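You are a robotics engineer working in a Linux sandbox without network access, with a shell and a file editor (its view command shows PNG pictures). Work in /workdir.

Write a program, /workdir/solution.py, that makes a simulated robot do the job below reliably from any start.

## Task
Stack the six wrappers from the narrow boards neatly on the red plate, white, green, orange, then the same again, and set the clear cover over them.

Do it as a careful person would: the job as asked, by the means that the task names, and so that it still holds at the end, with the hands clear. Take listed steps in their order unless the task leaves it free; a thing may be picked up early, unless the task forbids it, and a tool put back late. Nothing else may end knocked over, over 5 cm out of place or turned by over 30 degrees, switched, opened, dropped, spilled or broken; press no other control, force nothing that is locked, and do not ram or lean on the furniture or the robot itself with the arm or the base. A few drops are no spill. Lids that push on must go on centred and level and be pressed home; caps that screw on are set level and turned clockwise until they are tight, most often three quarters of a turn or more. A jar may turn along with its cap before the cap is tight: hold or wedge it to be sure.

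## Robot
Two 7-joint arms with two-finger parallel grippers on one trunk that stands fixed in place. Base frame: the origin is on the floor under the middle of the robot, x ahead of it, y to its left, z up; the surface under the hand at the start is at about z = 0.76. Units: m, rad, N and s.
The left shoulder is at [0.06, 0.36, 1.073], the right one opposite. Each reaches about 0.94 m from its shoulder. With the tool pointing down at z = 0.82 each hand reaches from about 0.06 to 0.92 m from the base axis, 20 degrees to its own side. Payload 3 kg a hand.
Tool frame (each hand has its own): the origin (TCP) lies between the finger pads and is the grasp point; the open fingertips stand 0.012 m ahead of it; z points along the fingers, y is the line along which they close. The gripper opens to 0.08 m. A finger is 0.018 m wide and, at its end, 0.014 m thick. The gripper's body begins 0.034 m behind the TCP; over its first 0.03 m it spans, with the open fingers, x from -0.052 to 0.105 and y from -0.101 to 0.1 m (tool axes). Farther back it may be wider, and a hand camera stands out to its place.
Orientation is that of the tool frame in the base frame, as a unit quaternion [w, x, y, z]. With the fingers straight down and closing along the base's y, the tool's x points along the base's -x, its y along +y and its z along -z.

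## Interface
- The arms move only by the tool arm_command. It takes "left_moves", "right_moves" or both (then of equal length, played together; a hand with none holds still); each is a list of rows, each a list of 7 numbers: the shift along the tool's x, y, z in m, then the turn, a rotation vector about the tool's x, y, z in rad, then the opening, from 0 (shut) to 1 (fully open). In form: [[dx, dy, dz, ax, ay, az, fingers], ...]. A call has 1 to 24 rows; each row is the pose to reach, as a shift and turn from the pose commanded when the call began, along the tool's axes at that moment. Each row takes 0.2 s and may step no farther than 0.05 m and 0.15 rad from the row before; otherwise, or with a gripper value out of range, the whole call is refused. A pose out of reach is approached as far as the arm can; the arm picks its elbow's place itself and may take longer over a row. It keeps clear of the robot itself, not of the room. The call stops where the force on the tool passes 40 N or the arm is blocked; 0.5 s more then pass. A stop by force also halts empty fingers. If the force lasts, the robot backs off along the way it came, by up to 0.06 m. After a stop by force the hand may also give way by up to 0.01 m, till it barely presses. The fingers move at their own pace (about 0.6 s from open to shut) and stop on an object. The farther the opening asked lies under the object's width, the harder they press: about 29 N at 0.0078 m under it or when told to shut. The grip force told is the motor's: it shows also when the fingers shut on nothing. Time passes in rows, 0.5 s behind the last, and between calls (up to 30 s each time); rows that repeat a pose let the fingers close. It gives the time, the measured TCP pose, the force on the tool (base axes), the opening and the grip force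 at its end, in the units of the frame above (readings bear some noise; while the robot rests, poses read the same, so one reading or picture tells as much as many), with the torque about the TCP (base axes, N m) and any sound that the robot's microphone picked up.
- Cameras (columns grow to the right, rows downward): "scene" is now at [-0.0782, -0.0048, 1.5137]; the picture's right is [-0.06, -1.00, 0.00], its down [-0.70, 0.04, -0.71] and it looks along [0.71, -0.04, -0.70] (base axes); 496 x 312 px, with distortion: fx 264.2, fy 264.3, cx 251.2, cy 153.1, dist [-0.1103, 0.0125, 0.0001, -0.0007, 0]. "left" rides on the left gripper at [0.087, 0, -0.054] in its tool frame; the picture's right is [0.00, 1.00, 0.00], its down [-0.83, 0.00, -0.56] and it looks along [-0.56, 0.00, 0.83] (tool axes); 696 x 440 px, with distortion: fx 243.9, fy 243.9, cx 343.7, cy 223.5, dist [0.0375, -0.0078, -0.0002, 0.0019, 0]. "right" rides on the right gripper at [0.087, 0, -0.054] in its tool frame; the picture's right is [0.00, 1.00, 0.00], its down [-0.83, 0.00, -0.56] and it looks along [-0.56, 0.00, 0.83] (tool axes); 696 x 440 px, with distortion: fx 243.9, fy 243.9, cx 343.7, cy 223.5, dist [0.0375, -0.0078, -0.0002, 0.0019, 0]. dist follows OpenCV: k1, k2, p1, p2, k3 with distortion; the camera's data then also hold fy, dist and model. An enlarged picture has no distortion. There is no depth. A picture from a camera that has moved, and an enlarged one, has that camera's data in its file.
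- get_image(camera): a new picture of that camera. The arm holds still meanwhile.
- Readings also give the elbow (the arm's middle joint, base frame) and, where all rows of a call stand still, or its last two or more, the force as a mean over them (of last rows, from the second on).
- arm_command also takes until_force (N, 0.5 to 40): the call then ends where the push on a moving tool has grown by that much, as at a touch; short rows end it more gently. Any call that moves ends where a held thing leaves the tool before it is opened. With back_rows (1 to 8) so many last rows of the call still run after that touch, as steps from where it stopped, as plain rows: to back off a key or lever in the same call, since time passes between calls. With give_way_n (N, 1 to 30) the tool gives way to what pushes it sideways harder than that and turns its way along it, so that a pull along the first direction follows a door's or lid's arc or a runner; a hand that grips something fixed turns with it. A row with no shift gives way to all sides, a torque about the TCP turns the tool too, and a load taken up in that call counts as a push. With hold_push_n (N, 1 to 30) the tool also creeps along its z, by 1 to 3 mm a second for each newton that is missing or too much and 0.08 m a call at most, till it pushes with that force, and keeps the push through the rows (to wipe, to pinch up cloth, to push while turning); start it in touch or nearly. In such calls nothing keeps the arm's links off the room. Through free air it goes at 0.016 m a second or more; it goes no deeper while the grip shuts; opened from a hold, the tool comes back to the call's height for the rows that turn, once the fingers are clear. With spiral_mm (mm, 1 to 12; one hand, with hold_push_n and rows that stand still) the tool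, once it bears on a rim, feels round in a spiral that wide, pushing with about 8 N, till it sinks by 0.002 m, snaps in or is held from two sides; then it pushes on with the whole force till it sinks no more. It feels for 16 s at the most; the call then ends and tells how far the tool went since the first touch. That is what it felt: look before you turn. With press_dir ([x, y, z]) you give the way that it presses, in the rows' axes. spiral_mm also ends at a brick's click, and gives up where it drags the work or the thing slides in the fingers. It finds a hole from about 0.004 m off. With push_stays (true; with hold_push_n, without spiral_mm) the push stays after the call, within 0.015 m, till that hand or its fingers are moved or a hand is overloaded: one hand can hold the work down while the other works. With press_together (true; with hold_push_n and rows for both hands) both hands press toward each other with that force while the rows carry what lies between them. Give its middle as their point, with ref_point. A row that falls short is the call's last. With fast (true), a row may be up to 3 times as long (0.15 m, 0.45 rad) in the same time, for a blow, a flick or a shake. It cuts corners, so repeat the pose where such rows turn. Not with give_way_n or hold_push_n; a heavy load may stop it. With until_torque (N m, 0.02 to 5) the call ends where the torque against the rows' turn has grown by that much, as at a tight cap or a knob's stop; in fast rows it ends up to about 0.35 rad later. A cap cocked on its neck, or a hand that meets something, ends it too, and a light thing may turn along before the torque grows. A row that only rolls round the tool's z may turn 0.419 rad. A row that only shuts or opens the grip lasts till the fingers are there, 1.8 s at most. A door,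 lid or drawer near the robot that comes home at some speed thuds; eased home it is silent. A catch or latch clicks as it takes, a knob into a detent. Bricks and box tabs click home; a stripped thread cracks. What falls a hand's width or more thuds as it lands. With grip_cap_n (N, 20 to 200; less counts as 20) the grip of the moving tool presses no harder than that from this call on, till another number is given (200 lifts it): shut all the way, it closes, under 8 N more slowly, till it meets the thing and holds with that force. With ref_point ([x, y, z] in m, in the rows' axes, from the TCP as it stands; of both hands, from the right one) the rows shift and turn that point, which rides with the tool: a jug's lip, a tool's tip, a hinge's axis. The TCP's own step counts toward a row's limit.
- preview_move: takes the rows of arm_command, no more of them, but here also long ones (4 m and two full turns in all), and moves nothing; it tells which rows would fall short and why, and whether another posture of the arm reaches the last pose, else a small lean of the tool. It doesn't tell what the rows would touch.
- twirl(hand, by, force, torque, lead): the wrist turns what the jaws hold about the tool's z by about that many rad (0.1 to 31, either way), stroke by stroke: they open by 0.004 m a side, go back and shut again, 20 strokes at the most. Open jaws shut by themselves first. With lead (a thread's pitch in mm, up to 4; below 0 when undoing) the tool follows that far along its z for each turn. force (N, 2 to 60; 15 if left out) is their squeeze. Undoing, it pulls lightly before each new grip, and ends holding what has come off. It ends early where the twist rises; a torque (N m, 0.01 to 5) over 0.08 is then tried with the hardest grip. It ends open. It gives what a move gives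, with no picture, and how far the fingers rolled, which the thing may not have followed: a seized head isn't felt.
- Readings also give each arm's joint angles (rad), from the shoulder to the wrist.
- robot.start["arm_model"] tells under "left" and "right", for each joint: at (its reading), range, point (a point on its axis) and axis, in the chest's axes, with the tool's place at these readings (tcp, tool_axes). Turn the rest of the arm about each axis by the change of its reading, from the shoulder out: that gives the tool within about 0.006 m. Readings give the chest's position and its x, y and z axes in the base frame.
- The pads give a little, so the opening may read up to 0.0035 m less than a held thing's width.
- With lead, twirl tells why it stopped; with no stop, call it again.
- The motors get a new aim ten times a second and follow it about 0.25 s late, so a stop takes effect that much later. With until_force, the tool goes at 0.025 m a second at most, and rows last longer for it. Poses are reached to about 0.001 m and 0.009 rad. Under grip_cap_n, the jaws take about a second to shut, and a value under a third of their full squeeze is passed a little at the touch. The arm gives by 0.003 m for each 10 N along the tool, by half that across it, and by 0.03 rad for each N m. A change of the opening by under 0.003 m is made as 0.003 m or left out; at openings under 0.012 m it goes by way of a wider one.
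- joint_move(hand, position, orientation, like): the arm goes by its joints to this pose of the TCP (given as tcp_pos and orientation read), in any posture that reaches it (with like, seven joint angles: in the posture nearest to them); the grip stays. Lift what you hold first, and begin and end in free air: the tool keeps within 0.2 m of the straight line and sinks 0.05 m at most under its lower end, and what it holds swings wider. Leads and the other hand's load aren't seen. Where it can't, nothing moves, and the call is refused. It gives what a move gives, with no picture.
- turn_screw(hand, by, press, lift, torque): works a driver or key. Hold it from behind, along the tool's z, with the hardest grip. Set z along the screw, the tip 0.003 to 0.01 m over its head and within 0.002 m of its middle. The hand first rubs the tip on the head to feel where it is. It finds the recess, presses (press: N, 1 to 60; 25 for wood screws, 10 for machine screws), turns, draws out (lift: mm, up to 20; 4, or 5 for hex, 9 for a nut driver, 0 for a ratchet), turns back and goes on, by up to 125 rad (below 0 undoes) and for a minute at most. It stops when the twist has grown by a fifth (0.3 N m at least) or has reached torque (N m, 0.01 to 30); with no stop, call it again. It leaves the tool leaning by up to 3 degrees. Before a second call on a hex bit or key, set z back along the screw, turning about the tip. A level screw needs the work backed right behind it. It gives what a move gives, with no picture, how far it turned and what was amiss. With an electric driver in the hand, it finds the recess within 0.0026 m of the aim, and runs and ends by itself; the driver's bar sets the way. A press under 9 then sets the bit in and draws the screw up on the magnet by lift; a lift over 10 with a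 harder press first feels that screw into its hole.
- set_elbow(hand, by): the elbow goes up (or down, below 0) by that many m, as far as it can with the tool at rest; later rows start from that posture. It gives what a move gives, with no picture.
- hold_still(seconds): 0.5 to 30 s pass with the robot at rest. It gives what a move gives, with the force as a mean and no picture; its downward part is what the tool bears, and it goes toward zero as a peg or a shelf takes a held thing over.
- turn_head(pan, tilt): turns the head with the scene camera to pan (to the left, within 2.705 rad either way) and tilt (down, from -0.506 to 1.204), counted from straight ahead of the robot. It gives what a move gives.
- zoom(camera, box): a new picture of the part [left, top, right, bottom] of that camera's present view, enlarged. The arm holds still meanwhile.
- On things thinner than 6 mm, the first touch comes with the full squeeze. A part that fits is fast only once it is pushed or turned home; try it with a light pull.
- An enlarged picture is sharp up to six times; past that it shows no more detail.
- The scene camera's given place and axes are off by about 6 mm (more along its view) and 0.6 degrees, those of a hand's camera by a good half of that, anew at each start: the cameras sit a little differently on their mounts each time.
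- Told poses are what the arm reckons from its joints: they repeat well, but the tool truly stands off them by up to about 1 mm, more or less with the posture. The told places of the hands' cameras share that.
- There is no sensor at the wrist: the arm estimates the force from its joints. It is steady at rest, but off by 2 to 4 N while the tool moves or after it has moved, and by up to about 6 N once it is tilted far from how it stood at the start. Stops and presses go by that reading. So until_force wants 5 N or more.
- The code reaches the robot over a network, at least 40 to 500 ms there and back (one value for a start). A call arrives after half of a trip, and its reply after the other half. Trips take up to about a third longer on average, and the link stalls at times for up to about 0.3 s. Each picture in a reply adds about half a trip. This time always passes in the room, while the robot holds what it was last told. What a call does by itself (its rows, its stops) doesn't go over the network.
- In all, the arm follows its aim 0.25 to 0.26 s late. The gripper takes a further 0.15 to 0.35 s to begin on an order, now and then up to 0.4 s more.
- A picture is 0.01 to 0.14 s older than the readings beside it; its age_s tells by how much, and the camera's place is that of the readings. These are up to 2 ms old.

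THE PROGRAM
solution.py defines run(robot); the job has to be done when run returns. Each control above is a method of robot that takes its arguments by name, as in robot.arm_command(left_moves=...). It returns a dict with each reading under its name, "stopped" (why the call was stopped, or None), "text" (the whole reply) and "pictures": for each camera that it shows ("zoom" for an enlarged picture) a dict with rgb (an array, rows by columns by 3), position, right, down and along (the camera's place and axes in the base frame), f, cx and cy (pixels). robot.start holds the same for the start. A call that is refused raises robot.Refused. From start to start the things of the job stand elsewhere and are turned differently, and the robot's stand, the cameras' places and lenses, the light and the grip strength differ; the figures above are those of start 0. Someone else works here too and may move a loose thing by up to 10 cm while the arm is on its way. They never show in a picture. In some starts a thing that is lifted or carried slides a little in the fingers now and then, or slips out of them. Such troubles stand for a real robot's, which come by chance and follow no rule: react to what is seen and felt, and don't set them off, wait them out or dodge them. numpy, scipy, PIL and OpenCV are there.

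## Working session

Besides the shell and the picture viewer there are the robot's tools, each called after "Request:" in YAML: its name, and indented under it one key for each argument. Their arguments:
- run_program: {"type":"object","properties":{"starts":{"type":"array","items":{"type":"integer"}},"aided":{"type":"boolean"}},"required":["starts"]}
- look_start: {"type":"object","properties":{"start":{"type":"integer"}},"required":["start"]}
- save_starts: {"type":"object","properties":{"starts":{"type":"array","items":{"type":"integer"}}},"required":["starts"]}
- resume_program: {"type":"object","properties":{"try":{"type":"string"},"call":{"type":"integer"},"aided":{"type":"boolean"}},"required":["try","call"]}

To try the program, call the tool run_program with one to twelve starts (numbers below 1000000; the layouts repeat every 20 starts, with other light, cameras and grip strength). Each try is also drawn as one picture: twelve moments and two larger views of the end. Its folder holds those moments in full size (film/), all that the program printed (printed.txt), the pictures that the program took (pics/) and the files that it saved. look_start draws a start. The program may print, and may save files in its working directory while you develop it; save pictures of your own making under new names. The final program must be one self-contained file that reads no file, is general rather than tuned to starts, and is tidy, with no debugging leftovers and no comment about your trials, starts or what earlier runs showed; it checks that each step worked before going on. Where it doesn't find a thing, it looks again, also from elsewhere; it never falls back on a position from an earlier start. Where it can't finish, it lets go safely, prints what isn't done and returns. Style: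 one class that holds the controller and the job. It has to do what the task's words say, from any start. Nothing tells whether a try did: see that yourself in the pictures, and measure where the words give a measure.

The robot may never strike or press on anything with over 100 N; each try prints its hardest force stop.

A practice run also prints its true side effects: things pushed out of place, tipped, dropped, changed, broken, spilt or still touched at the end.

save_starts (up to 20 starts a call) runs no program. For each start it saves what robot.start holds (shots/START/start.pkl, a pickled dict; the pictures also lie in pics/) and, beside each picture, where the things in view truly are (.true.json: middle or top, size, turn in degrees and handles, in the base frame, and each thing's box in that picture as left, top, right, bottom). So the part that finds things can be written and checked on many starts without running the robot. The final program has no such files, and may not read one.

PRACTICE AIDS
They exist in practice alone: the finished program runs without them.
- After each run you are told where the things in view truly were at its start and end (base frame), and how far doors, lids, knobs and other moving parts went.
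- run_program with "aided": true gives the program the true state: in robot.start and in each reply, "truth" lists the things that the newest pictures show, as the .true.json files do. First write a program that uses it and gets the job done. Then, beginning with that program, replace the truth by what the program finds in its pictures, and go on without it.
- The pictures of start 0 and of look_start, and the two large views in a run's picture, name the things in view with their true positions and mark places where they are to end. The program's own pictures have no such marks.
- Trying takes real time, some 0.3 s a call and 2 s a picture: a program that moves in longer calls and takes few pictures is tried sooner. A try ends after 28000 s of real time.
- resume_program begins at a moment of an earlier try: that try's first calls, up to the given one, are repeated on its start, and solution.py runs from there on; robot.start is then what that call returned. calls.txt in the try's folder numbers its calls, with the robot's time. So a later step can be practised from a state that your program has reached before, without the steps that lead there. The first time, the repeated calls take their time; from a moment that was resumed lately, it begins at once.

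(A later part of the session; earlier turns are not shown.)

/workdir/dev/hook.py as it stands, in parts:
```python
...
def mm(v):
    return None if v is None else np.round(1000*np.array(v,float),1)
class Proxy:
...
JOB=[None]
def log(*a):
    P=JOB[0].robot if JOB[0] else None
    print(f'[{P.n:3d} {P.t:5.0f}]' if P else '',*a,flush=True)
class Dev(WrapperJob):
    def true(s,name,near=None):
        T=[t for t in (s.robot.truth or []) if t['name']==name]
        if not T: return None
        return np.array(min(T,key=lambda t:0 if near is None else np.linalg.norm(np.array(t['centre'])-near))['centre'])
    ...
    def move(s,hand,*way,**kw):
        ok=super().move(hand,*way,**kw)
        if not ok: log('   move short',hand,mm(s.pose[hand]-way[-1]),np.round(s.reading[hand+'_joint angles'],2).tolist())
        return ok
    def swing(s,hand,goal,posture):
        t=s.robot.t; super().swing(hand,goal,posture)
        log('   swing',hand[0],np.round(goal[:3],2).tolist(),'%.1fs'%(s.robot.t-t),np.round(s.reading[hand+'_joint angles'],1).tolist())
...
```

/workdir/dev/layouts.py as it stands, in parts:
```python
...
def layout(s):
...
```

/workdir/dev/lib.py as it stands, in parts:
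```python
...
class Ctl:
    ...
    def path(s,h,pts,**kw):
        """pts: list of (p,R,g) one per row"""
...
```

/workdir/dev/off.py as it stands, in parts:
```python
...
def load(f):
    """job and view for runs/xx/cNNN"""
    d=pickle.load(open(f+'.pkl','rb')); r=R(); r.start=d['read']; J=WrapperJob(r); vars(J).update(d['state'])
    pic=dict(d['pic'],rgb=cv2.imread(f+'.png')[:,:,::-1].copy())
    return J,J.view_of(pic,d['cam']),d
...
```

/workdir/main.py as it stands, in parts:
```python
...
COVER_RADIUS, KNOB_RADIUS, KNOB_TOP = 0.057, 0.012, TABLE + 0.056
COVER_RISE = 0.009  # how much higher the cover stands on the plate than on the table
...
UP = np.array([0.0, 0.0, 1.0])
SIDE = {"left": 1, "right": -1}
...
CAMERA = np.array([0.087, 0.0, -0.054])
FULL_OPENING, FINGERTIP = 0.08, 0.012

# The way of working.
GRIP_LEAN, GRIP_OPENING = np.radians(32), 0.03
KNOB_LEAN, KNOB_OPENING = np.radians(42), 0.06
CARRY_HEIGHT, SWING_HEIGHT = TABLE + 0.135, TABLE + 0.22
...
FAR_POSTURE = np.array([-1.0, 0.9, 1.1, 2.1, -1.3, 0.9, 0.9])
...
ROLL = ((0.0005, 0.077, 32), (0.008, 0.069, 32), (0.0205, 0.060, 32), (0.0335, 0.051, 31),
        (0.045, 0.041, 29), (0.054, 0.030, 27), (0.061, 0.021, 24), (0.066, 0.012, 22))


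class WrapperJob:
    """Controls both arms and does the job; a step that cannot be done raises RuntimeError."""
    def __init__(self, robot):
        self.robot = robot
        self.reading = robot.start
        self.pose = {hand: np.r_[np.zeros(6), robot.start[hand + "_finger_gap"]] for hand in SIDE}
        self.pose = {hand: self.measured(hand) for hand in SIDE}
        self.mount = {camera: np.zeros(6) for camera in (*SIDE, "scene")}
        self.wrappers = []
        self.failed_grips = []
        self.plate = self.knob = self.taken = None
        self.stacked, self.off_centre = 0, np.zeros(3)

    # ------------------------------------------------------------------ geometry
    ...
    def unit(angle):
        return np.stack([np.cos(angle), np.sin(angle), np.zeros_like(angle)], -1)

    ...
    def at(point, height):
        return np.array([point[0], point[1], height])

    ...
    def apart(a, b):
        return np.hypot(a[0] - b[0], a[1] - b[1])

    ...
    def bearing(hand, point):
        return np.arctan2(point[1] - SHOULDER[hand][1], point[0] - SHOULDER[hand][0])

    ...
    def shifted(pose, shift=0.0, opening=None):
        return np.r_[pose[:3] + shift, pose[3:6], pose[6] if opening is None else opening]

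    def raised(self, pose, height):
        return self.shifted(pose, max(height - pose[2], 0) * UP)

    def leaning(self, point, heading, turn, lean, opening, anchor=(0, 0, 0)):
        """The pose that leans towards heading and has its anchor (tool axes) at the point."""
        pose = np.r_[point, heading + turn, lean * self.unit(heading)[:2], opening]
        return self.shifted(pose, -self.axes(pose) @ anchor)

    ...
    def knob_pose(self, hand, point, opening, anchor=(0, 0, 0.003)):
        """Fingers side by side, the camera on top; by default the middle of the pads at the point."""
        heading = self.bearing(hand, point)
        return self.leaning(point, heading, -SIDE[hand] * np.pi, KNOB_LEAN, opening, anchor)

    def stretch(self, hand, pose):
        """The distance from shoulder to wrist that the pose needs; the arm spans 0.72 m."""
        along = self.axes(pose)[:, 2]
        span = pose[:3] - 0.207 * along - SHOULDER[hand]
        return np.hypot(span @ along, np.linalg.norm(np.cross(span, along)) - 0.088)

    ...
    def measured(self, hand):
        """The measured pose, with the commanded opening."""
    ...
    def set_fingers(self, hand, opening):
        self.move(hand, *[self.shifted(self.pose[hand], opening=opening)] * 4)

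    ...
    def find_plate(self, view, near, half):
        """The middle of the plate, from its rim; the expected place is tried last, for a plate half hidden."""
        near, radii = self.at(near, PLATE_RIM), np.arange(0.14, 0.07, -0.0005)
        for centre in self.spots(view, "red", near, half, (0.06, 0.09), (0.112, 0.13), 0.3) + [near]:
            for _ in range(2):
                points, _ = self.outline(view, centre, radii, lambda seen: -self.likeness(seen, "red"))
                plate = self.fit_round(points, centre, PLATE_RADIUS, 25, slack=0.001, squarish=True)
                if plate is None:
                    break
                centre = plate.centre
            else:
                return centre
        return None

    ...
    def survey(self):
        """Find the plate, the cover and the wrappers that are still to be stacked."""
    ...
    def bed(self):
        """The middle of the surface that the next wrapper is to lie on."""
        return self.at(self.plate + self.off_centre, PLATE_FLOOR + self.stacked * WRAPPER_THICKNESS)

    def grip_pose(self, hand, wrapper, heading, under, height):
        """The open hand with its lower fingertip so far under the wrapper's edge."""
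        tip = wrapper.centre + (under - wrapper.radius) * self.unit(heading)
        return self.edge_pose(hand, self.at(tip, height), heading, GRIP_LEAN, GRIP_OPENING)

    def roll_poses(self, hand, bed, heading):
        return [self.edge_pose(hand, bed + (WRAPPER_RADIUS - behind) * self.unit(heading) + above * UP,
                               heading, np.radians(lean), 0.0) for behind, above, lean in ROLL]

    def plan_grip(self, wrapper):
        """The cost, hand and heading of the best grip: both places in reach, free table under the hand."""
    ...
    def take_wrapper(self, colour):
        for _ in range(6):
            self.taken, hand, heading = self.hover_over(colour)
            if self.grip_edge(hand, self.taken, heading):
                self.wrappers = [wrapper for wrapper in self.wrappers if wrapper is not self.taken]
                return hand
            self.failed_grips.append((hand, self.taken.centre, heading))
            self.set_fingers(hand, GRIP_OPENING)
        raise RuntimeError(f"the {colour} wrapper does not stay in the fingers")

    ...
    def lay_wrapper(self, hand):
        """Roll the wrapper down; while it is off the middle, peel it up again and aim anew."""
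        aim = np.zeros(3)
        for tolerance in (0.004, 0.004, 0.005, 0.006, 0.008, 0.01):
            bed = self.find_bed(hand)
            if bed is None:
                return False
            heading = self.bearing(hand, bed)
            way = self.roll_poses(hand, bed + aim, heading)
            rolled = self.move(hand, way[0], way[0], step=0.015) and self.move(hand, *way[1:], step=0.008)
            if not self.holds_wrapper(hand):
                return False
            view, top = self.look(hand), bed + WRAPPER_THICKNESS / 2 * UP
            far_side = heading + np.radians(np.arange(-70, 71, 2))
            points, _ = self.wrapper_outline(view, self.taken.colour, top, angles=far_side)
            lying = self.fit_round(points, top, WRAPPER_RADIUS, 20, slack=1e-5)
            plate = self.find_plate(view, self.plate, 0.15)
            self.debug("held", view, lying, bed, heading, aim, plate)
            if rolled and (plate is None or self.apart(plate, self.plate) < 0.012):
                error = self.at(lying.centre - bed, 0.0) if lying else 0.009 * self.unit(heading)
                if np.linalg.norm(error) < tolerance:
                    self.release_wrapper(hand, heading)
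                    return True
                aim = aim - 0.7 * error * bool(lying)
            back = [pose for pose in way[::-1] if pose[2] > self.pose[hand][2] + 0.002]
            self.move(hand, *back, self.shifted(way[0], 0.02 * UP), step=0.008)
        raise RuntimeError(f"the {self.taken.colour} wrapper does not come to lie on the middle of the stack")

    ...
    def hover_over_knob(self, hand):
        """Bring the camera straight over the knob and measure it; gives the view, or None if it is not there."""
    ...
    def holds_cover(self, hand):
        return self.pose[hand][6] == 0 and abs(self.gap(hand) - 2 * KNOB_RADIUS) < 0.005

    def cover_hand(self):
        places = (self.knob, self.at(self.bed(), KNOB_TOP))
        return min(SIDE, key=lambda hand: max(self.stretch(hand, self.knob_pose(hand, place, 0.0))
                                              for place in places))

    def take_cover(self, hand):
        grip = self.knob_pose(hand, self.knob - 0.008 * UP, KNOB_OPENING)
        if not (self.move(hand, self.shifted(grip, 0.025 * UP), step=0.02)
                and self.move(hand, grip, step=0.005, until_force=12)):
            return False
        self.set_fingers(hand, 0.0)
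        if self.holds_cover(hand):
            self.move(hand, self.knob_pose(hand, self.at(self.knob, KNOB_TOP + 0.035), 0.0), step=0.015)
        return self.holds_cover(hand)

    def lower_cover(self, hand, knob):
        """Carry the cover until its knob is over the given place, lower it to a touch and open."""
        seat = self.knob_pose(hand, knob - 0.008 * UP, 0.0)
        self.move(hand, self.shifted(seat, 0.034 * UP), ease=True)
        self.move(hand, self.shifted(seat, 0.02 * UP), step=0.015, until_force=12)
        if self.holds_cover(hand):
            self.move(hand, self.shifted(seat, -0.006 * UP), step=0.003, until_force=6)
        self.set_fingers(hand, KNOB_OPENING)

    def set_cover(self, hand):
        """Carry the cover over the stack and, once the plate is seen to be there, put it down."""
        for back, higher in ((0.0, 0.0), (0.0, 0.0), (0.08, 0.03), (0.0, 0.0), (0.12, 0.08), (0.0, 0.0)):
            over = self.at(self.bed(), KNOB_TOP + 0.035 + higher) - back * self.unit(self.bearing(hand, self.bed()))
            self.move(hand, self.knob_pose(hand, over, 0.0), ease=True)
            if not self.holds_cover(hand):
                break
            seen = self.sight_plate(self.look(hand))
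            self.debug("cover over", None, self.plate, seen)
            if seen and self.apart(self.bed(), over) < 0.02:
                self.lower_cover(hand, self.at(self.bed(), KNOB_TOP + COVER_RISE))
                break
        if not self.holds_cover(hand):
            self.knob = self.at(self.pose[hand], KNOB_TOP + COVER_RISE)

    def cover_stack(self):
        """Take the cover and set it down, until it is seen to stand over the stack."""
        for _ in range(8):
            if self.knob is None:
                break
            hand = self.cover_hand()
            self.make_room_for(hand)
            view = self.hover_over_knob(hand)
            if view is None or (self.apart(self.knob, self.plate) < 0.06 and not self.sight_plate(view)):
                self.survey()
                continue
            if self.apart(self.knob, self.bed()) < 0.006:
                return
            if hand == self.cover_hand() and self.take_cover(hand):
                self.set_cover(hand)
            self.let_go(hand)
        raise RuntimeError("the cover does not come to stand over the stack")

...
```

```bash
cd /workdir && cat > /tmp/l.py <<'E'
import sys,pickle; sys.path[:0]=['/workdir','/workdir/dev']
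from ik import *
np.set_printoptions(precision=3)
for s in range(20):
    W,P,C=layout(s); J.plate=P; J.knob=J.at(C,KNOB_TOP); bed=J.bed()
    o=[]
    for n,p,d in W:
        w=SimpleNamespace(centre=p,radius=0.04,heading=np.arctan2(d[1],d[0])); c,h,hd=J.plan_grip(w)
        o.append(max(J.stretch(h,J.grip_pose(h,w,hd,0,0.78)),J.stretch(h,J.roll_poses(h,bed,J.bearing(h,bed))[0])))
    cs={h:[J.stretch(h,J.knob_pose(h,J.at(q,KNOB_TOP-0.008),0)) for q in (C,P)] for h in SIDE}
    print(s,'wrap %.3f'%max(o),'L',np.array(cs['left']),'R',np.array(cs['right']),'best %.3f'%min(max(v) for v in cs.values()))
E
python /tmp/l.py
```

```text
0 wrap 0.604 L [0.642 0.568] R [0.75  0.459] best 0.642
1 wrap 0.570 L [0.578 0.535] R [0.659 0.32 ] best 0.578
2 wrap 0.450 L [0.599 0.673] R [0.515 0.394] best 0.515
3 wrap 0.621 L [0.628 0.584] R [0.785 0.488] best 0.628
4 wrap 0.566 L [0.511 0.532] R [0.555 0.319] best 0.532
5 wrap 0.604 L [0.658 0.568] R [0.77  0.409] best 0.658
6 wrap 0.618 L [0.69 0.63] R [0.763 0.445] best 0.690
7 wrap 0.583 L [0.578 0.548] R [0.677 0.373] best 0.578
8 wrap 0.662 L [0.668 0.651] R [0.829 0.51 ] best 0.668
9 wrap 0.632 L [0.668 0.595] R [0.749 0.427] best 0.668
10 wrap 0.524 L [0.476 0.492] R [0.567 0.325] best 0.492
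11 wrap 0.454 L [0.559 0.634] R [0.531 0.343] best 0.531
12 wrap 0.611 L [0.67 0.61] R [0.765 0.411] best 0.670
13 wrap 0.573 L [0.69  0.697] R [0.699 0.42 ] best 0.697
14 wrap 0.529 L [0.468 0.496] R [0.659 0.303] best 0.496
15 wrap 0.616 L [0.58 0.61] R [0.614 0.416] best 0.610
16 wrap 0.587 L [0.58  0.552] R [0.657 0.394] best 0.580
17 wrap 0.609 L [0.599 0.622] R [0.581 0.376] best 0.581
18 wrap 0.587 L [0.534 0.552] R [0.682 0.452] best 0.552
19 wrap 0.635 L [0.546 0.711] R [0.722 0.527] best 0.711
```

```bash
cd /workdir && cp main.py dev/main_v2.py && python - <<'E'
s=open('main.py').read()
def rep(a,b,n=1):
    global s
    assert s.count(a)==n,(s.count(a),a)
    s=s.replace(a,b)
rep('''FULL_OPENING, FINGERTIP = 0.08, 0.012
''','''FULL_OPENING, FINGERTIP = 0.08, 0.012
ARM_SPAN = 0.712  # from shoulder to wrist, the elbow not quite straight
''')
rep('''        """The distance from shoulder to wrist that the pose needs; the arm spans 0.72 m."""''','''        """The distance from shoulder to wrist that the pose needs."""''')
rep('''        self.wrappers = []
        self.failed_grips = []
''','''        self.wrappers, self.emptied, self.failed_grips = [], [], []
''')
rep('''                self.wrappers = [wrapper for wrapper in self.wrappers if wrapper is not self.taken]
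''','''                self.wrappers = [wrapper for wrapper in self.wrappers if wrapper is not self.taken]
                self.emptied.append(self.taken.centre)
''')
rep('''        for tolerance in (0.004, 0.004, 0.005, 0.006, 0.008, 0.01):''','''        for tolerance in (0.0045, 0.0045, 0.005, 0.006, 0.008, 0.01):''')
rep('''                error = self.at(lying.centre - bed, 0.0) if lying else 0.009 * self.unit(heading)
''','''                onward = self.unit(heading)
                error = self.at(lying.centre - bed, 0.0) + SETTLING * onward if lying else 0.009 * onward
''')
rep("aim = aim - 0.7 * error * bool(lying)","aim = aim - 0.6 * error * bool(lying)")
rep('''        (0.045, 0.041, 29), (0.054, 0.030, 27), (0.061, 0.021, 24), (0.066, 0.012, 22))
''','''        (0.045, 0.041, 29), (0.054, 0.030, 27), (0.061, 0.021, 24), (0.066, 0.012, 22))
SETTLING = 0.001  # how far a wrapper's far edge creeps on as it flattens
''')
a=s.index('    def cover_hand'); b=s.index('    def take_cover')
s=s[:a]+'''    def plan_cover(self, present):
        """The hand to take the cover; and, where no arm spans the whole way, a free place to pass it on at."""
        def stretch(hand, *places):
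            return max(self.stretch(hand, self.knob_pose(hand, self.at(place, KNOB_TOP - 0.008), 0.0))
                       for place in places)

        best = min(SIDE, key=lambda hand: stretch(hand, self.knob, self.bed()) - 0.03 * (hand == present))
        for hand in (best, *SIDE):
            if stretch(hand, self.knob, self.bed()) < ARM_SPAN:
                return hand, None
        for distance in np.arange(0.04, 0.2, 0.02):
            for place in self.knob + distance * self.unit(np.radians(np.arange(0, 360, 15))):
                if (all(stretch(hand, place) < ARM_SPAN - 0.02 for hand in SIDE)
                        and self.apart(place, self.plate) > 0.18
                        and all(self.apart(place, board) > 0.14 for board in self.emptied)):
                    return min(SIDE, key=lambda hand: stretch(hand, self.knob)), self.at(place, KNOB_TOP)
        return best, None

'''+s[b:]
rep('''        if self.holds_cover(hand):
            self.move(hand, self.shifted(seat, -0.006 * UP), step=0.003, until_force=6)
        self.set_fingers(hand, KNOB_OPENING)
''','''        for _ in range(2):
            if (not self.holds_cover(hand) or self.move(hand, below, step=0.003, until_force=6)
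                    or self.reading["stopped"]):
                break
            self.reading = self.robot.set_elbow(hand=hand, by=-0.08)  # a joint is at its end
        self.set_fingers(hand, KNOB_OPENING)
        self.knob = self.at(self.pose[hand], knob[2])
''')
rep('''        seat = self.knob_pose(hand, knob - 0.008 * UP, 0.0)
''','''        seat = self.knob_pose(hand, knob - 0.008 * UP, 0.0)
        below = self.shifted(seat, -0.006 * UP)
''')
rep('''            if not self.holds_cover(hand):
                break
            seen''','''            if not self.holds_cover(hand):
                self.knob = self.at(self.pose[hand], KNOB_TOP)
                break
            seen''')
rep('''                break
        if not self.holds_cover(hand):
            self.knob = self.at(self.pose[hand], KNOB_TOP + COVER_RISE)
''','''                break
''')
rep('''        for _ in range(8):
            if self.knob is None:
                break
            hand = self.cover_hand()
''','''        hand = None
        for _ in range(10):
            if self.knob is None:
                break
            hand, _ = self.plan_cover(hand)
''')
rep('''            if hand == self.cover_hand() and self.take_cover(hand):
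                self.set_cover(hand)
''','''            best, halfway = self.plan_cover(hand)
            if hand == best and self.take_cover(hand):
                if halfway is None:
                    self.set_cover(hand)
                else:
                    self.lower_cover(hand, halfway)
''')
open('main.py','w').write(s)
E
cat > dev/exp_cover.py <<'E'
# resume with state: runs cover_stack (or rest of the job)
import os
exec(open('/workdir/dev/exp_cfg.py').read())
def run(robot):
    out=sys.stdout; sys.stdout=open('log.txt','w')
    try:
        j=Dev(Proxy(robot)); JOB[0]=j
        d=pickle.load(open(STATE,'rb')); vars(j).update({k:v for k,v in d['state'].items() if k!='e'})
        j.pose={h:j.measured(h) for h in SIDE}
        j.work=lambda: SCRIPT(j)
        j.run(); log('end')
    except Exception:
        traceback.print_exc(file=sys.stdout)
    finally:
        sys.stdout.flush(); sys.stdout=out
E
cat > dev/mkexp.sh <<'E'
#!/bin/bash
cat /workdir/main.py /workdir/dev/hook.py /workdir/dev/exp_cover.py > /workdir/solution.py && python -m py_compile /workdir/solution.py && echo ok
E
chmod +x dev/mkexp.sh
cat > dev/exp_cfg.py <<'E'
STATE='/workdir/runs/022_start33/c137.pkl'
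def SCRIPT(j): j.cover_stack()
E
dev/mkexp.sh; sed -n 134,139p runs/022_start33/calls.txt; grep -n "knob spot" runs/021_start19/log.txt | cut -c1-60; sed -n 129,134p runs/021_start19/calls.txt
```

```text
ok
134 234.2 s arm_command
135 234.2 s get_image
136 235.8 s arm_command
137 235.8 s get_image
138 236.9 s arm_command
139 238.7 s arm_command
53:[134   290] knob spot err [-2. -2. 28.] measured err [ 1.
54:[136   293] knob spot err [-4.  5. 28.] measured err [-0.
55:[138   295] knob spot err [-2. -1. 28.] measured err [ 1.
56:[140   298] knob spot err [-2. -1. 28.] measured err [ 1.
62:[157   333] knob spot err [-4.2 -5.7 19. ] measured err [
63:[159   336] knob spot err [-4.  -5.5 19. ] measured err [
129 280.4 s joint_move
130 283.5 s arm_command
131 284.8 s arm_command
132 287.3 s joint_move
133 289.9 s arm_command
134 290.5 s get_image
```

Request:
resume_program:
  try: "022_start33"
  call: 136
  aided: true

```text
start 33: the program ran to its end; ended at 250 s after 7 calls; force stops 0; side effects: none; picture: runs/023_start33/film.png
truly, at the start (base frame, m): white wrapper middle [0.594, 0.014, 0.78], its own corners [[0.618, -0.018, 0.781], [0.626, 0.038, 0.781], [0.571, 0.046, 0.78], [0.561, -0.01, 0.78]], 100% lying open; white wrapper middle [0.69, -0.711, 0.78], its own corners [[0.723, -0.735, 0.781], [0.713, -0.679, 0.781], [0.658, -0.688, 0.78], [0.667, -0.744, 0.78]], 100% lying open; green wrapper middle [0.578, -0.09, 0.78], its own corners [[0.602, -0.122, 0.781], [0.609, -0.067, 0.781], [0.554, -0.057, 0.78], [0.547, -0.113, 0.78]], 100% lying open; green wrapper middle [0.673, -0.608, 0.78], its own corners [[0.705, -0.631, 0.781], [0.696, -0.575, 0.781], [0.641, -0.585, 0.78], [0.649, -0.641, 0.78]], 100% lying open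; orange wrapper middle [0.61, 0.118, 0.78], its own corners [[0.634, 0.086, 0.781], [0.642, 0.142, 0.781], [0.587, 0.149, 0.78], [0.577, 0.094, 0.78]], 100% lying open; orange wrapper middle [0.655, -0.504, 0.78], its own corners [[0.688, -0.527, 0.781], [0.678, -0.472, 0.781], [0.622, -0.48, 0.78], [0.632, -0.537, 0.78]], 100% lying open; clear cover middle [0.863, 0.011, 0.788], turned 141.0 degrees; red plate middle [0.648, -0.298, 0.77], turned -84.0 degrees; narrow board middle [0.607, 0.012, 0.77], turned -99.0 degrees; narrow board middle [0.686, -0.606, 0.77], turned -80.0 degrees
truly, at the end (base frame, m): white wrapper middle [0.647, -0.3, 0.769], its own corners [[0.677, -0.325, 0.769], [0.673, -0.269, 0.769], [0.617, -0.274, 0.769], [0.621, -0.331, 0.769]], 100% lying open; green wrapper middle [0.646, -0.3, 0.774], its own corners [[0.676, -0.325, 0.774], [0.672, -0.269, 0.774], [0.617, -0.275, 0.774], [0.62, -0.332, 0.774]], 100% lying open; orange wrapper middle [0.649, -0.3, 0.776], its own corners [[0.679, -0.326, 0.776], [0.675, -0.27, 0.776], [0.62, -0.275, 0.776], [0.623, -0.331, 0.776]], 100% lying open; orange wrapper middle [0.647, -0.3, 0.772], its own corners [[0.677, -0.327, 0.771], [0.673, -0.271, 0.771], [0.617, -0.273, 0.771], [0.621, -0.33, 0.771]], 100% lying open; clear cover middle [0.863, 0.011, 0.788], turned 141.0 degrees; red plate middle [0.648, -0.298, 0.77], turned -84.0 degrees; narrow board middle [0.607, 0.012, 0.77], turned -99.0 degrees; narrow board middle [0.686, -0.606, 0.77], turned -80.0 degrees; dumpling middle [0.956, -0.283, 0.772]; dumpling middle [0.992, -0.273, 0.772]; mixing basin middle [1.18, 0.08, 0.805], turned 90.0 degrees; dumpling middle [1.028, -0.277, 0.773]; dumpling middle [1.065, -0.266, 0.773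]; dumpling middle [1.104, -0.265, 0.774]; dumpling middle [0.972, -0.351, 0.774]; dumpling middle [1.006, -0.343, 0.774]
truly, parts that move: second roller swivel turns from 0 (shut) to 360 (open) degrees: 0 at the start, 0 to 0 on the way, 0 at the end
```

```bash
cd /workdir && cat runs/023_start33/log.txt | cut -c1-200
```

```text
[  2   242]    swing r [0.58, -0.58, 1.02] 3.8s [-1.7, 1.0, 1.6, 2.0, -1.0, 1.4, -1.0]
[  5   248]    swing l [0.84, 0.02, 0.98] 3.7s [0.1, 0.9, 0.4, 1.4, -0.7, 0.3, -2.7]
Traceback (most recent call last):
  File "solution.py", line 860, in run
    j.run(); log('end')
    ~~~~~^^
  File "solution.py", line 741, in run
    self.work()
    ~~~~~~~~~^^
  File "solution.py", line 859, in <lambda>
    j.work=lambda: SCRIPT(j)
                   ~~~~~~^^^
  File "<string>", line 2, in SCRIPT
  File "solution.py", line 699, in cover_stack
    view = self.hover_over_knob(hand)
  File "solution.py", line 620, in hover_over_knob
    view = self.look(hand)
  File "solution.py", line 204, in look
    picture = self.robot.get_image(camera=camera)["pictures"][camera]
              ~~~~~~~~~~~~~~~~~~~~^^^^^^^^^^^^^^^
  File "solution.py", line 786, in g
    pickle.dump(dict(pic={k:v for k,v in p.items() if k!='rgb'},cam=c,truth=r.get('truth'),
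    ~~~~~~~~~~~^^^^^^^^^^^^^^^^^^^^^^^^^^^^^^^^^^^^^^^^^^^^^^^^^^^^^^^^^^^^^^^^^^^^^^^^^^^^
AttributeError: Can't get local object 'run.<locals>.<lambda>'
```

```bash
cd /workdir && sed -i 's/        j.work=lambda: SCRIPT(j)/        Dev.work=SCRIPT/' dev/exp_cover.py && cat > dev/exp_cfg.py <<'E'
STATE='/workdir/runs/022_start33/c137.pkl'
def SCRIPT(j):
    old=Dev.plan_cover
    Dev.plan_cover=lambda s,h: old(s,'right')
    j.cover_stack()
E
dev/mkexp.sh
```

```text
ok
```

Request:
resume_program:
  try: "022_start33"
  call: 136
  aided: true

```text
start 33: the program ran to its end; ended at 281 s after 33 calls; force stops 0; side effects: none; picture: runs/024_start33/film.png
truly, at the start (base frame, m): white wrapper middle [0.594, 0.014, 0.78], its own corners [[0.618, -0.018, 0.781], [0.626, 0.038, 0.781], [0.571, 0.046, 0.78], [0.561, -0.01, 0.78]], 100% lying open; white wrapper middle [0.69, -0.711, 0.78], its own corners [[0.723, -0.735, 0.781], [0.713, -0.679, 0.781], [0.658, -0.688, 0.78], [0.667, -0.744, 0.78]], 100% lying open; green wrapper middle [0.578, -0.09, 0.78], its own corners [[0.602, -0.122, 0.781], [0.609, -0.067, 0.781], [0.554, -0.057, 0.78], [0.547, -0.113, 0.78]], 100% lying open; green wrapper middle [0.673, -0.608, 0.78], its own corners [[0.705, -0.631, 0.781], [0.696, -0.575, 0.781], [0.641, -0.585, 0.78], [0.649, -0.641, 0.78]], 100% lying open; orange wrapper middle [0.61, 0.118, 0.78], its own corners [[0.634, 0.086, 0.781], [0.642, 0.142, 0.781], [0.587, 0.149, 0.78], [0.577, 0.094, 0.78]], 100% lying open; orange wrapper middle [0.655, -0.504, 0.78], its own corners [[0.688, -0.527, 0.781], [0.678, -0.472, 0.781], [0.622, -0.48, 0.78], [0.632, -0.537, 0.78]], 100% lying open; clear cover middle [0.863, 0.011, 0.788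], turned 141.0 degrees; red plate middle [0.648, -0.298, 0.77], turned -84.0 degrees; narrow board middle [0.607, 0.012, 0.77], turned -99.0 degrees; narrow board middle [0.686, -0.606, 0.77], turned -80.0 degrees
truly, at the end (base frame, m): white wrapper middle [0.647, -0.3, 0.769], its own corners [[0.677, -0.325, 0.769], [0.673, -0.269, 0.769], [0.617, -0.274, 0.769], [0.621, -0.331, 0.769]], 100% lying open; green wrapper middle [0.646, -0.3, 0.774], its own corners [[0.676, -0.325, 0.774], [0.672, -0.269, 0.774], [0.617, -0.275, 0.774], [0.62, -0.332, 0.774]], 100% lying open; orange wrapper middle [0.649, -0.3, 0.776], its own corners [[0.679, -0.326, 0.776], [0.675, -0.27, 0.776], [0.62, -0.275, 0.776], [0.623, -0.331, 0.776]], 100% lying open; clear cover middle [0.651, -0.298, 0.797], turned 118.0 degrees; red plate middle [0.648, -0.298, 0.77], turned -84.0 degrees; narrow board middle [0.686, -0.606, 0.77], turned -80.0 degrees
```

```bash
cd /workdir && cat runs/024_start33/log.txt | cut -c1-200
```

```text
[  2   237] knob spot err [-3.7 -1.9 28. ] measured err [ 0.6  0.1 32.6] [863.6  11.1 820.6]
[  4   239] knob spot err [-3.4 -1.9 28. ] measured err [ 0.6  0.2 31.1] [863.6  11.2 819.1]
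[  9   245] MOVED clear cover [813. -25. 788.] by 61.6
[  9   246]    STOP arm_command stopped in row 5 (right hand): the held thing left the tool; the commanded pose is now the measured one
[  9   246]    move short right [173.8 251.3   1.2 260.8 -47.8 187.2   0. ] [0.21, 0.98, 0.14, 1.4, -0.79, 0.05, -2.49]
[ 12   250] knob spot err [ 4.3 -3.  28. ] measured err [ 0.4 -1.8 33.5] [813.4 -26.8 821.5]
[ 14   251] knob spot err [-3.7 -3.  28. ] measured err [ 0.4 -0.  30.9] [813.4 -25.  818.9]
[ 20   261] cover over [ 650.1 -296.1  779. ] True
[ 23   266]    TEXT right hand out of reach, approached as far as the arm can: row 7 (row 7: joint 6 at its end (1 is at the shoulder); short by 0.005 m and 0.0 rad)
[ 23   266]    move short right [ 0.5 -0.1 10.3 -3.7  0.5  0.5  0. ] [0.16, 0.61, -0.06, 2.38, -0.05, -0.58, -3.08]
[ 25   268]    STOP arm_command stopped in row 4 (right hand): the force on the tool changed by as much as was asked; the commanded pose now lies on the row's line, as far along as the tool got
[ 25   268]    TEXT right hand out of reach, approached as far as the arm can: row 3 (row 3: joint 6 at its end (1 is at the shoulder); short by 0.003 m and 0.0 rad)
[ 25   268]    move short right [ 1.8 -0.2  8.9  6.9 -6.8 10.1  0. ] [0.13, 0.61, -0.04, 2.37, -0.06, -0.57, -3.08]
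[ 28   272] knob spot err [-2.6 -3.2 19. ] measured err [ 0.8  0.9 22.7] [ 651.8 -297.1  819.7]
[ 30   273] knob spot err [-3.2 -1.1 19. ] measured err [ 0.9  1.  24.9] [ 651.9 -297.   821.9]
Done: six wrappers are stacked on the plate under the cover.
[ 32   279]    swing r [0.58, -0.58, 1.02] 4.0s [-1.7, 1.0, 1.6, 2.0, -1.0, 1.4, -1.0]
[ 33   280] end
```

```bash
cd /workdir && cat > dev/exp_cfg.py <<'E'
STATE='/workdir/runs/022_start33/c137.pkl'
def SCRIPT(j):
    hand='right'; np.set_printoptions(precision=2)
    def kp(p,off,lean): return j.leaning(np.array(p),j.bearing(hand,p)+off,np.pi,np.radians(lean),0.06,(0,0,0.003))
    far=(0.863,0.011,0.85)
    for lean,off in ((42,0),(42,-0.3),(42,-0.6),(42,0.5),(34,0),(34,-0.4)):
        j.move(hand,j.raised(j.pose[hand],0.98)); WrapperJob.swing(j,hand,j.raised(kp(far,0,lean),0.95),FAR_POSTURE)
        ok=WrapperJob.move(j,hand,kp(far,0,lean)); out=f'{lean} {off} far {ok} {np.array(j.reading[hand+"_joint angles"])}'
        for p in ((0.65,-0.3,0.85),(0.54,-0.3,0.85)):
            ok=WrapperJob.move(j,hand,kp(p,off,lean),ease=True); out+=f' | {ok} {np.array(j.reading[hand+"_joint angles"])}'
        log(out)
E
dev/mkexp.sh
```

```text
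ok
```

Request:
resume_program:
  try: "022_start33"
  call: 136

```text
start 33: the program ran to its end; ended at 314 s after 33 calls; force stops 0; side effects: none; picture: runs/025_start33/film.png
truly, at the start (base frame, m): white wrapper middle [0.594, 0.014, 0.78], its own corners [[0.618, -0.018, 0.781], [0.626, 0.038, 0.781], [0.571, 0.046, 0.78], [0.561, -0.01, 0.78]], 100% lying open; white wrapper middle [0.69, -0.711, 0.78], its own corners [[0.723, -0.735, 0.781], [0.713, -0.679, 0.781], [0.658, -0.688, 0.78], [0.667, -0.744, 0.78]], 100% lying open; green wrapper middle [0.578, -0.09, 0.78], its own corners [[0.602, -0.122, 0.781], [0.609, -0.067, 0.781], [0.554, -0.057, 0.78], [0.547, -0.113, 0.78]], 100% lying open; green wrapper middle [0.673, -0.608, 0.78], its own corners [[0.705, -0.631, 0.781], [0.696, -0.575, 0.781], [0.641, -0.585, 0.78], [0.649, -0.641, 0.78]], 100% lying open; orange wrapper middle [0.61, 0.118, 0.78], its own corners [[0.634, 0.086, 0.781], [0.642, 0.142, 0.781], [0.587, 0.149, 0.78], [0.577, 0.094, 0.78]], 100% lying open; orange wrapper middle [0.655, -0.504, 0.78], its own corners [[0.688, -0.527, 0.781], [0.678, -0.472, 0.781], [0.622, -0.48, 0.78], [0.632, -0.537, 0.78]], 100% lying open; clear cover middle [0.863, 0.011, 0.788], turned 141.0 degrees; red plate middle [0.648, -0.298, 0.77], turned -84.0 degrees; narrow board middle [0.607, 0.012, 0.77], turned -99.0 degrees; narrow board middle [0.686, -0.606, 0.77], turned -80.0 degrees
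truly, at the end (base frame, m): white wrapper middle [0.647, -0.3, 0.769], its own corners [[0.677, -0.325, 0.769], [0.673, -0.269, 0.769], [0.617, -0.274, 0.769], [0.621, -0.331, 0.769]], 100% lying open; green wrapper middle [0.646, -0.3, 0.774], its own corners [[0.676, -0.325, 0.774], [0.672, -0.269, 0.774], [0.617, -0.275, 0.774], [0.62, -0.332, 0.774]], 100% lying open; orange wrapper middle [0.649, -0.3, 0.776], its own corners [[0.679, -0.326, 0.776], [0.675, -0.27, 0.776], [0.62, -0.275, 0.776], [0.623, -0.331, 0.776]], 100% lying open; orange wrapper middle [0.647, -0.3, 0.772], its own corners [[0.677, -0.327, 0.771], [0.673, -0.271, 0.771], [0.617, -0.273, 0.771], [0.621, -0.33, 0.771]], 100% lying open; clear cover middle [0.863, 0.011, 0.788], turned 141.0 degrees; red plate middle [0.648, -0.298, 0.77], turned -84.0 degrees; narrow board middle [0.686, -0.606, 0.77], turned -80.0 degrees
```

```bash
cd /workdir && cat runs/025_start33/log.txt | cut -c1-220
```

```text
[  5   245]    TEXT right hand out of reach, approached as far as the arm can: row 2 (row 2: joint 6 at its end (1 is at the shoulder); short by 0.012 m and 0.0 rad)
[  5   245] 42 0 far True [ 0.3   1.2   0.18  1.02 -0.43  0.21 -2.88] | True [ 0.46  0.57 -0.45  2.4  -0.38 -0.56 -2.67] | False [ 0.12  0.48 -0.01  2.5  -0.01 -0.57 -3.14]
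[ 10   256]    TEXT right hand out of reach, approached as far as the arm can: row 4 (row 4: joint 6 at its end (1 is at the shoulder); short by 0.018 m and 0.0 rad)
[ 10   256] 42 -0.3 far True [ 0.31  1.2   0.17  1.02 -0.4   0.21 -2.89] | True [ 0.87  0.66 -0.75  2.41 -0.15 -0.44 -2.41] | False [ 1.01  0.57 -0.8   2.66 -0.   -0.58 -2.52]
[ 15   268] 42 -0.6 far True [ 0.3   1.2   0.19  1.02 -0.42  0.21 -2.9 ] | True [ 1.15  0.78 -1.    2.37 -0.27 -0.2  -1.9 ] | True [ 1.47  0.77 -1.18  2.72 -0.22 -0.37 -1.86]
[ 20   280] 42 0.5 far True [ 0.3   1.2   0.18  1.02 -0.41  0.21 -2.9 ] | True [-0.56  0.63  0.41  2.27 -0.97 -0.37 -3.01] | True [-0.58  0.46  0.39  2.66 -0.75 -0.58 -3.28]
[ 25   291] 34 0 far True [ 0.31  1.22  0.21  0.91 -0.32  0.44 -2.99] | True [ 0.26  0.47 -0.25  2.37 -0.42 -0.32 -2.73] | True [ 0.45  0.33 -0.38  2.73 -0.25 -0.52 -2.89]
[ 30   303] 34 -0.4 far True [ 0.33  1.22  0.19  0.91 -0.3   0.43 -3.  ] | True [ 0.82  0.57 -0.74  2.35 -0.39 -0.19 -2.19] | True [ 1.19  0.5  -0.99  2.72 -0.2  -0.38 -2.3 ]
Done: six wrappers are stacked on the plate under the cover.
[ 32   312]    swing r [0.58, -0.58, 1.02] 7.5s [-1.7, 1.0, 1.6, 2.0, -1.0, 1.4, -1.0]
[ 33   314] end
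```

```bash
cd /workdir && python - <<'E'
s=open('main.py').read()
def rep(a,b,n=1):
    global s
    assert s.count(a)==n,(s.count(a),a)
    s=s.replace(a,b)
rep('''KNOB_LEAN, KNOB_OPENING = np.radians(42), 0.06''','''KNOB_LEANS, KNOB_OPENING = np.radians([32, 44]), 0.06  # more lean reaches farther, less is easier close by''')
rep('''-SIDE[hand] * np.pi, KNOB_LEAN, opening''','''-SIDE[hand] * np.pi, self.knob_lean, opening''')
rep('''        self.stacked, self.off_centre = 0, np.zeros(3)
''','''        self.stacked, self.off_centre, self.knob_lean = 0, np.zeros(3), KNOB_LEANS[0]
''')
rep('''        best = min(SIDE, key=lambda hand: stretch(hand, self.knob, self.bed()) - 0.03 * (hand == present))
        for hand in (best, *SIDE):
            if stretch(hand, self.knob, self.bed()) < ARM_SPAN:
                return hand, None
''','''        hands = sorted(SIDE, key=lambda hand: stretch(hand, self.knob, self.bed()) - 0.1 * (hand == present))
        for lean in KNOB_LEANS:
            self.knob_lean = lean
            for hand in hands:
                if stretch(hand, self.knob, self.bed()) < ARM_SPAN:
                    return hand, None
        nearest = min(SIDE, key=lambda hand: stretch(hand, self.knob))
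''')
rep('''                    return min(SIDE, key=lambda hand: stretch(hand, self.knob)), self.at(place, KNOB_TOP)
        return best, None
''','''                    return nearest, self.at(place, KNOB_TOP)
        return nearest, None
''')
rep('''        for _ in range(2):
            if (not self.holds_cover(hand) or self.move(hand, below, step=0.003, until_force=6)
                    or self.reading["stopped"]):
                break
            self.reading = self.robot.set_elbow(hand=hand, by=-0.08)  # a joint is at its end
''','''        if self.holds_cover(hand):
            self.move(hand, self.shifted(seat, -0.006 * UP), step=0.003, until_force=6)
''')
rep('''        below = self.shifted(seat, -0.006 * UP)
''','')
open('main.py','w').write(s)
E
cat > dev/exp_cfg.py <<'E'
STATE='/workdir/runs/021_start19/c134.pkl'
def SCRIPT(j):
    global ARM_SPAN
    globals()['ARM_SPAN']=0.66
    j.emptied=[np.array([0.615,0.23,0]),np.array([0.593,0.128,0]),np.array([0.571,0.025,0])]
    j.cover_stack()
E
dev/mkexp.sh; sed -n '/def plan_cover/,/def work/p' main.py
```

```text
ok
    def plan_cover(self, present):
        """The hand to take the cover; and, where no arm spans the whole way, a free place to pass it on at."""
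        def stretch(hand, *places):
            return max(self.stretch(hand, self.knob_pose(hand, self.at(place, KNOB_TOP - 0.008), 0.0))
                       for place in places)

        hands = sorted(SIDE, key=lambda hand: stretch(hand, self.knob, self.bed()) - 0.1 * (hand == present))
        for lean in KNOB_LEANS:
            self.knob_lean = lean
            for hand in hands:
                if stretch(hand, self.knob, self.bed()) < ARM_SPAN:
                    return hand, None
        nearest = min(SIDE, key=lambda hand: stretch(hand, self.knob))
        for distance in np.arange(0.04, 0.2, 0.02):
            for place in self.knob + distance * self.unit(np.radians(np.arange(0, 360, 15))):
                if (all(stretch(hand, place) < ARM_SPAN - 0.02 for hand in SIDE)
                        and self.apart(place, self.plate) > 0.18
                        and all(self.apart(place, board) > 0.14 for board in self.emptied)):
                    return nearest, self.at(place, KNOB_TOP)
        return nearest, None

    def take_cover(self, hand):
        grip = self.knob_pose(hand, self.knob - 0.008 * UP, KNOB_OPENING)
        if not (self.move(hand, self.shifted(grip, 0.025 * UP), step=0.02)
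                and self.move(hand, grip, step=0.005, until_force=12)):
            return False
        self.set_fingers(hand, 0.0)
        if self.holds_cover(hand):
            self.move(hand, self.knob_pose(hand, self.at(self.knob, KNOB_TOP + 0.035), 0.0), step=0.015)
        return self.holds_cover(hand)

    def lower_cover(self, hand, knob):
        """Carry the cover until its knob is over the given place, lower it to a touch and open."""
        seat = self.knob_pose(hand, knob - 0.008 * UP, 0.0)
        self.move(hand, self.shifted(seat, 0.034 * UP), ease=True)
        self.move(hand, self.shifted(seat, 0.02 * UP), step=0.015, until_force=12)
        if self.holds_cover(hand):
            self.move(hand, self.shifted(seat, -0.006 * UP), step=0.003, until_force=6)
        self.set_fingers(hand, KNOB_OPENING)
        self.knob = self.at(self.pose[hand], knob[2])

    def set_cover(self, hand):
        """Carry the cover over the stack and, once the plate is seen to be there, put it down."""
        for back, higher in ((0.0, 0.0), (0.0, 0.0), (0.08, 0.03), (0.0, 0.0), (0.12, 0.08), (0.0, 0.0)):
            over = self.at(self.bed(), KNOB_TOP + 0.035 + higher) - back * self.unit(self.bearing(hand, self.bed()))
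            self.move(hand, self.knob_pose(hand, over, 0.0), ease=True)
            if not self.holds_cover(hand):
                self.knob = self.at(self.pose[hand], KNOB_TOP)
                break
            seen = self.sight_plate(self.look(hand))
            self.debug("cover over", None, self.plate, seen)
            if seen and self.apart(self.bed(), over) < 0.02:
                self.lower_cover(hand, self.at(self.bed(), KNOB_TOP + COVER_RISE))
                break

    def cover_stack(self):
        """Take the cover and set it down, until it is seen to stand over the stack."""
        hand = None
        for _ in range(10):
            if self.knob is None:
                break
            hand, _ = self.plan_cover(hand)
            self.make_room_for(hand)
            view = self.hover_over_knob(hand)
            if view is None or (self.apart(self.knob, self.plate) < 0.06 and not self.sight_plate(view)):
                self.survey()
                continue
            if self.apart(self.knob, self.bed()) < 0.006:
                return
            best, halfway = self.plan_cover(hand)
            if hand == best and self.take_cover(hand):
                if halfway is None:
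                    self.set_cover(hand)
                else:
                    self.lower_cover(hand, halfway)
            self.let_go(hand)
        raise RuntimeError("the cover does not come to stand over the stack")

    # ----------------------------------------------------------------------- job

    def work(self):
```

Request:
resume_program:
  try: "021_start19"
  call: 133
  aided: true

```text
start 19: the program ran to its end; ended at 365 s after 42 calls; force stops 0; side effects: none; picture: runs/026_start19/film.png
truly, at the start (base frame, m): white wrapper middle [0.593, 0.128, 0.78], its own corners [[0.615, 0.094, 0.781], [0.627, 0.149, 0.781], [0.572, 0.161, 0.78], [0.559, 0.105, 0.78]], 100% lying open; white wrapper middle [0.668, -0.626, 0.78], its own corners [[0.691, -0.66, 0.781], [0.701, -0.604, 0.781], [0.646, -0.593, 0.78], [0.635, -0.649, 0.78]], 100% lying open; green wrapper middle [0.571, 0.025, 0.78], its own corners [[0.593, -0.009, 0.781], [0.604, 0.046, 0.781], [0.549, 0.06, 0.78], [0.538, 0.003, 0.78]], 100% lying open; green wrapper middle [0.688, -0.523, 0.78], its own corners [[0.71, -0.556, 0.781], [0.721, -0.5, 0.781], [0.666, -0.491, 0.78], [0.654, -0.546, 0.78]], 100% lying open; orange wrapper middle [0.615, 0.23, 0.78], its own corners [[0.637, 0.197, 0.781], [0.649, 0.252, 0.781], [0.594, 0.263, 0.78], [0.581, 0.208, 0.78]], 100% lying open; orange wrapper middle [0.708, -0.42, 0.78], its own corners [[0.73, -0.453, 0.781], [0.74, -0.398, 0.781], [0.685, -0.386, 0.78], [0.675, -0.442, 0.78]], 100% lying open; clear cover middle [0.769, 0.207, 0.788], turned 89.0 degrees; red plate middle [0.75, -0.213, 0.77], turned -176.0 degrees; narrow board middle [0.606, 0.125, 0.77], turned -102.0 degrees; dumpling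 middle [0.956, -0.183, 0.772]
truly, at the end (base frame, m): white wrapper middle [0.75, -0.212, 0.769], its own corners [[0.783, -0.236, 0.769], [0.773, -0.18, 0.769], [0.717, -0.189, 0.769], [0.726, -0.244, 0.769]], 100% lying open; green wrapper middle [0.75, -0.213, 0.774], its own corners [[0.783, -0.236, 0.774], [0.772, -0.181, 0.774], [0.716, -0.19, 0.774], [0.728, -0.246, 0.774]], 100% lying open; orange wrapper middle [0.752, -0.212, 0.776], its own corners [[0.775, -0.244, 0.776], [0.784, -0.188, 0.776], [0.729, -0.181, 0.776], [0.719, -0.236, 0.776]], 100% lying open; clear cover middle [0.75, -0.213, 0.797], turned 62.0 degrees; red plate middle [0.75, -0.213, 0.77], turned -176.0 degrees; narrow board middle [0.701, -0.526, 0.77], turned -101.0 degrees
truly, parts that move: second roller swivel turns from 0 (shut) to 360 (open) degrees: 0 at the start, 0 to 0 on the way, 0 at the end
```

```bash
cd /workdir && cat runs/026_start19/log.txt | cut -c1-180
```

```text
[  2   290] knob spot err [-2. -2. 28.] measured err [ 1.   2.5 30.7] [770.  209.5 818.7]
[  3   290] MOVED clear cover [806. 168. 788.] by 53.8
[  4   293] MOVED clear cover [832. 141. 788.] by 37.5
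[  4   293] knob spot err [-5.  6. 28.] measured err [-1.4  5.2 26.9] [830.6 146.2 814.9]
[  6   296] knob spot err [-3.  0. 28.] measured err [ 0.9  3.1 29.4] [832.9 144.1 817.4]
[  8   298] knob spot err [-3.  0. 28.] measured err [ 0.8  2.4 29.7] [832.8 143.4 817.7]
[ 15   310] MOVED clear cover [745.  92. 788.] by 97.5
[ 15   312]    STOP arm_command stopped in row 9 (left hand): the force on the tool changed by as much as was asked; the commanded pose now lies on the row's line, as far along as 
[ 15   312]    move short left [-0.3 -0.4  8.3  3.7  3.1 -5.4  0. ] [-0.52, 1.23, 0.98, 1.67, -2.17, 0.48, -1.82]
[ 18   320]    swing l [0.58, 0.58, 1.02] 2.8s [-1.7, 1.0, 1.6, 2.0, -1.0, 1.4, -0.9]
[ 21   327]    swing r [0.71, 0.07, 0.98] 3.8s [-0.0, 0.8, 0.7, 1.6, -0.9, 0.5, -2.6]
[ 23   330] knob spot err [-3.  -4.2 28. ] measured err [ 0.9 -0.1 33.5] [745.9  91.9 821.5]
[ 25   332] knob spot err [-3.1 -4.1 28. ] measured err [ 1.1 -0.3 31.7] [746.1  91.7 819.7]
[ 31   344] cover over [ 750.5 -213.6  779. ] True
[ 34   350]    STOP arm_command stopped in row 8 (right hand): the force on the tool changed by as much as was asked; the commanded pose now lies on the row's line, as far along as
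[ 34   350]    move short right [ 0.3  0.2 10.  -0.5 -0.  -1.7  0. ] [-0.13, 0.77, 0.25, 1.81, -1.18, 0.07, -2.19]
[ 37   355] knob spot err [-3.4 -4.8 19. ] measured err [ 0.  -0.9 26.9] [ 750.  -213.9  823.9]
[ 39   357] knob spot err [-4.  -4.9 19. ] measured err [ 0.1 -1.1 27.3] [ 750.1 -214.1  824.3]
Done: six wrappers are stacked on the plate under the cover.
[ 41   363]    swing r [0.58, -0.58, 1.02] 3.2s [-1.7, 1.0, 1.6, 2.0, -1.0, 1.4, -1.0]
[ 42   365] end
```

```bash
cd /workdir && python - <<'E'
s=open('main.py').read()
a='''            if self.knob is None:
                break
            hand, _ = self.plan_cover(hand)
'''
assert a in s
s=s.replace(a,'''            if self.knob is None:
                self.survey()
            if self.knob is None:
                raise RuntimeError("the cover is not to be seen")
            hand, _ = self.plan_cover(hand)
''')
a='''                self.survey()
                continue
            if self.apart(self.knob, self.bed()) < 0.006:'''
assert a in s
s=s.replace(a,'''                self.knob = None
                continue
            if self.apart(self.knob, self.bed()) < 0.006:''')
open('main.py','w').write(s)
E
cat > dev/exp_cfg.py <<'E'
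STATE='/workdir/runs/022_start27/c150.pkl'
def report(j,tag):
    j.robot.get_image(camera='scene'); T=j.robot.truth; P=j.true('red plate')
    log(tag,'plate',mm(P),'cover',mm(j.true('clear cover')-P),' '.join('%s%s'%(t['name'][0],mm(np.array(t['centre'])-P)) for t in T if 'wrapper' in t['name'] and j.apart(t['centre'],P)<0.1))
def SCRIPT(j):
    hand='left'
    for off in ((0.05,0.11),(0.04,0.09),(0.03,0.06),(0.015,0.035),(-0.07,0.0),(0.03,0.21)):
        log('=== drop at',off)
        hand,_=j.plan_cover(hand); j.hover_over_knob(hand); j.take_cover(hand)
        j.move(hand,j.knob_pose(hand,j.at(j.bed()+[*off,0],KNOB_TOP+0.035),0.0),ease=True)
        j.set_fingers(hand,KNOB_OPENING); j.knob=j.at(j.pose[hand],KNOB_TOP)
        report(j,'dropped')
        old=WrapperJob.plan_cover; Dev.plan_cover=lambda s,h: old(s,'left')
        j.cover_stack(); report(j,'after')
E
dev/mkexp.sh; sed -n 148,150p runs/022_start27/calls.txt
```

```text
ok
148 296.5 s get_image
149 298.3 s arm_command
150 298.6 s get_image
```

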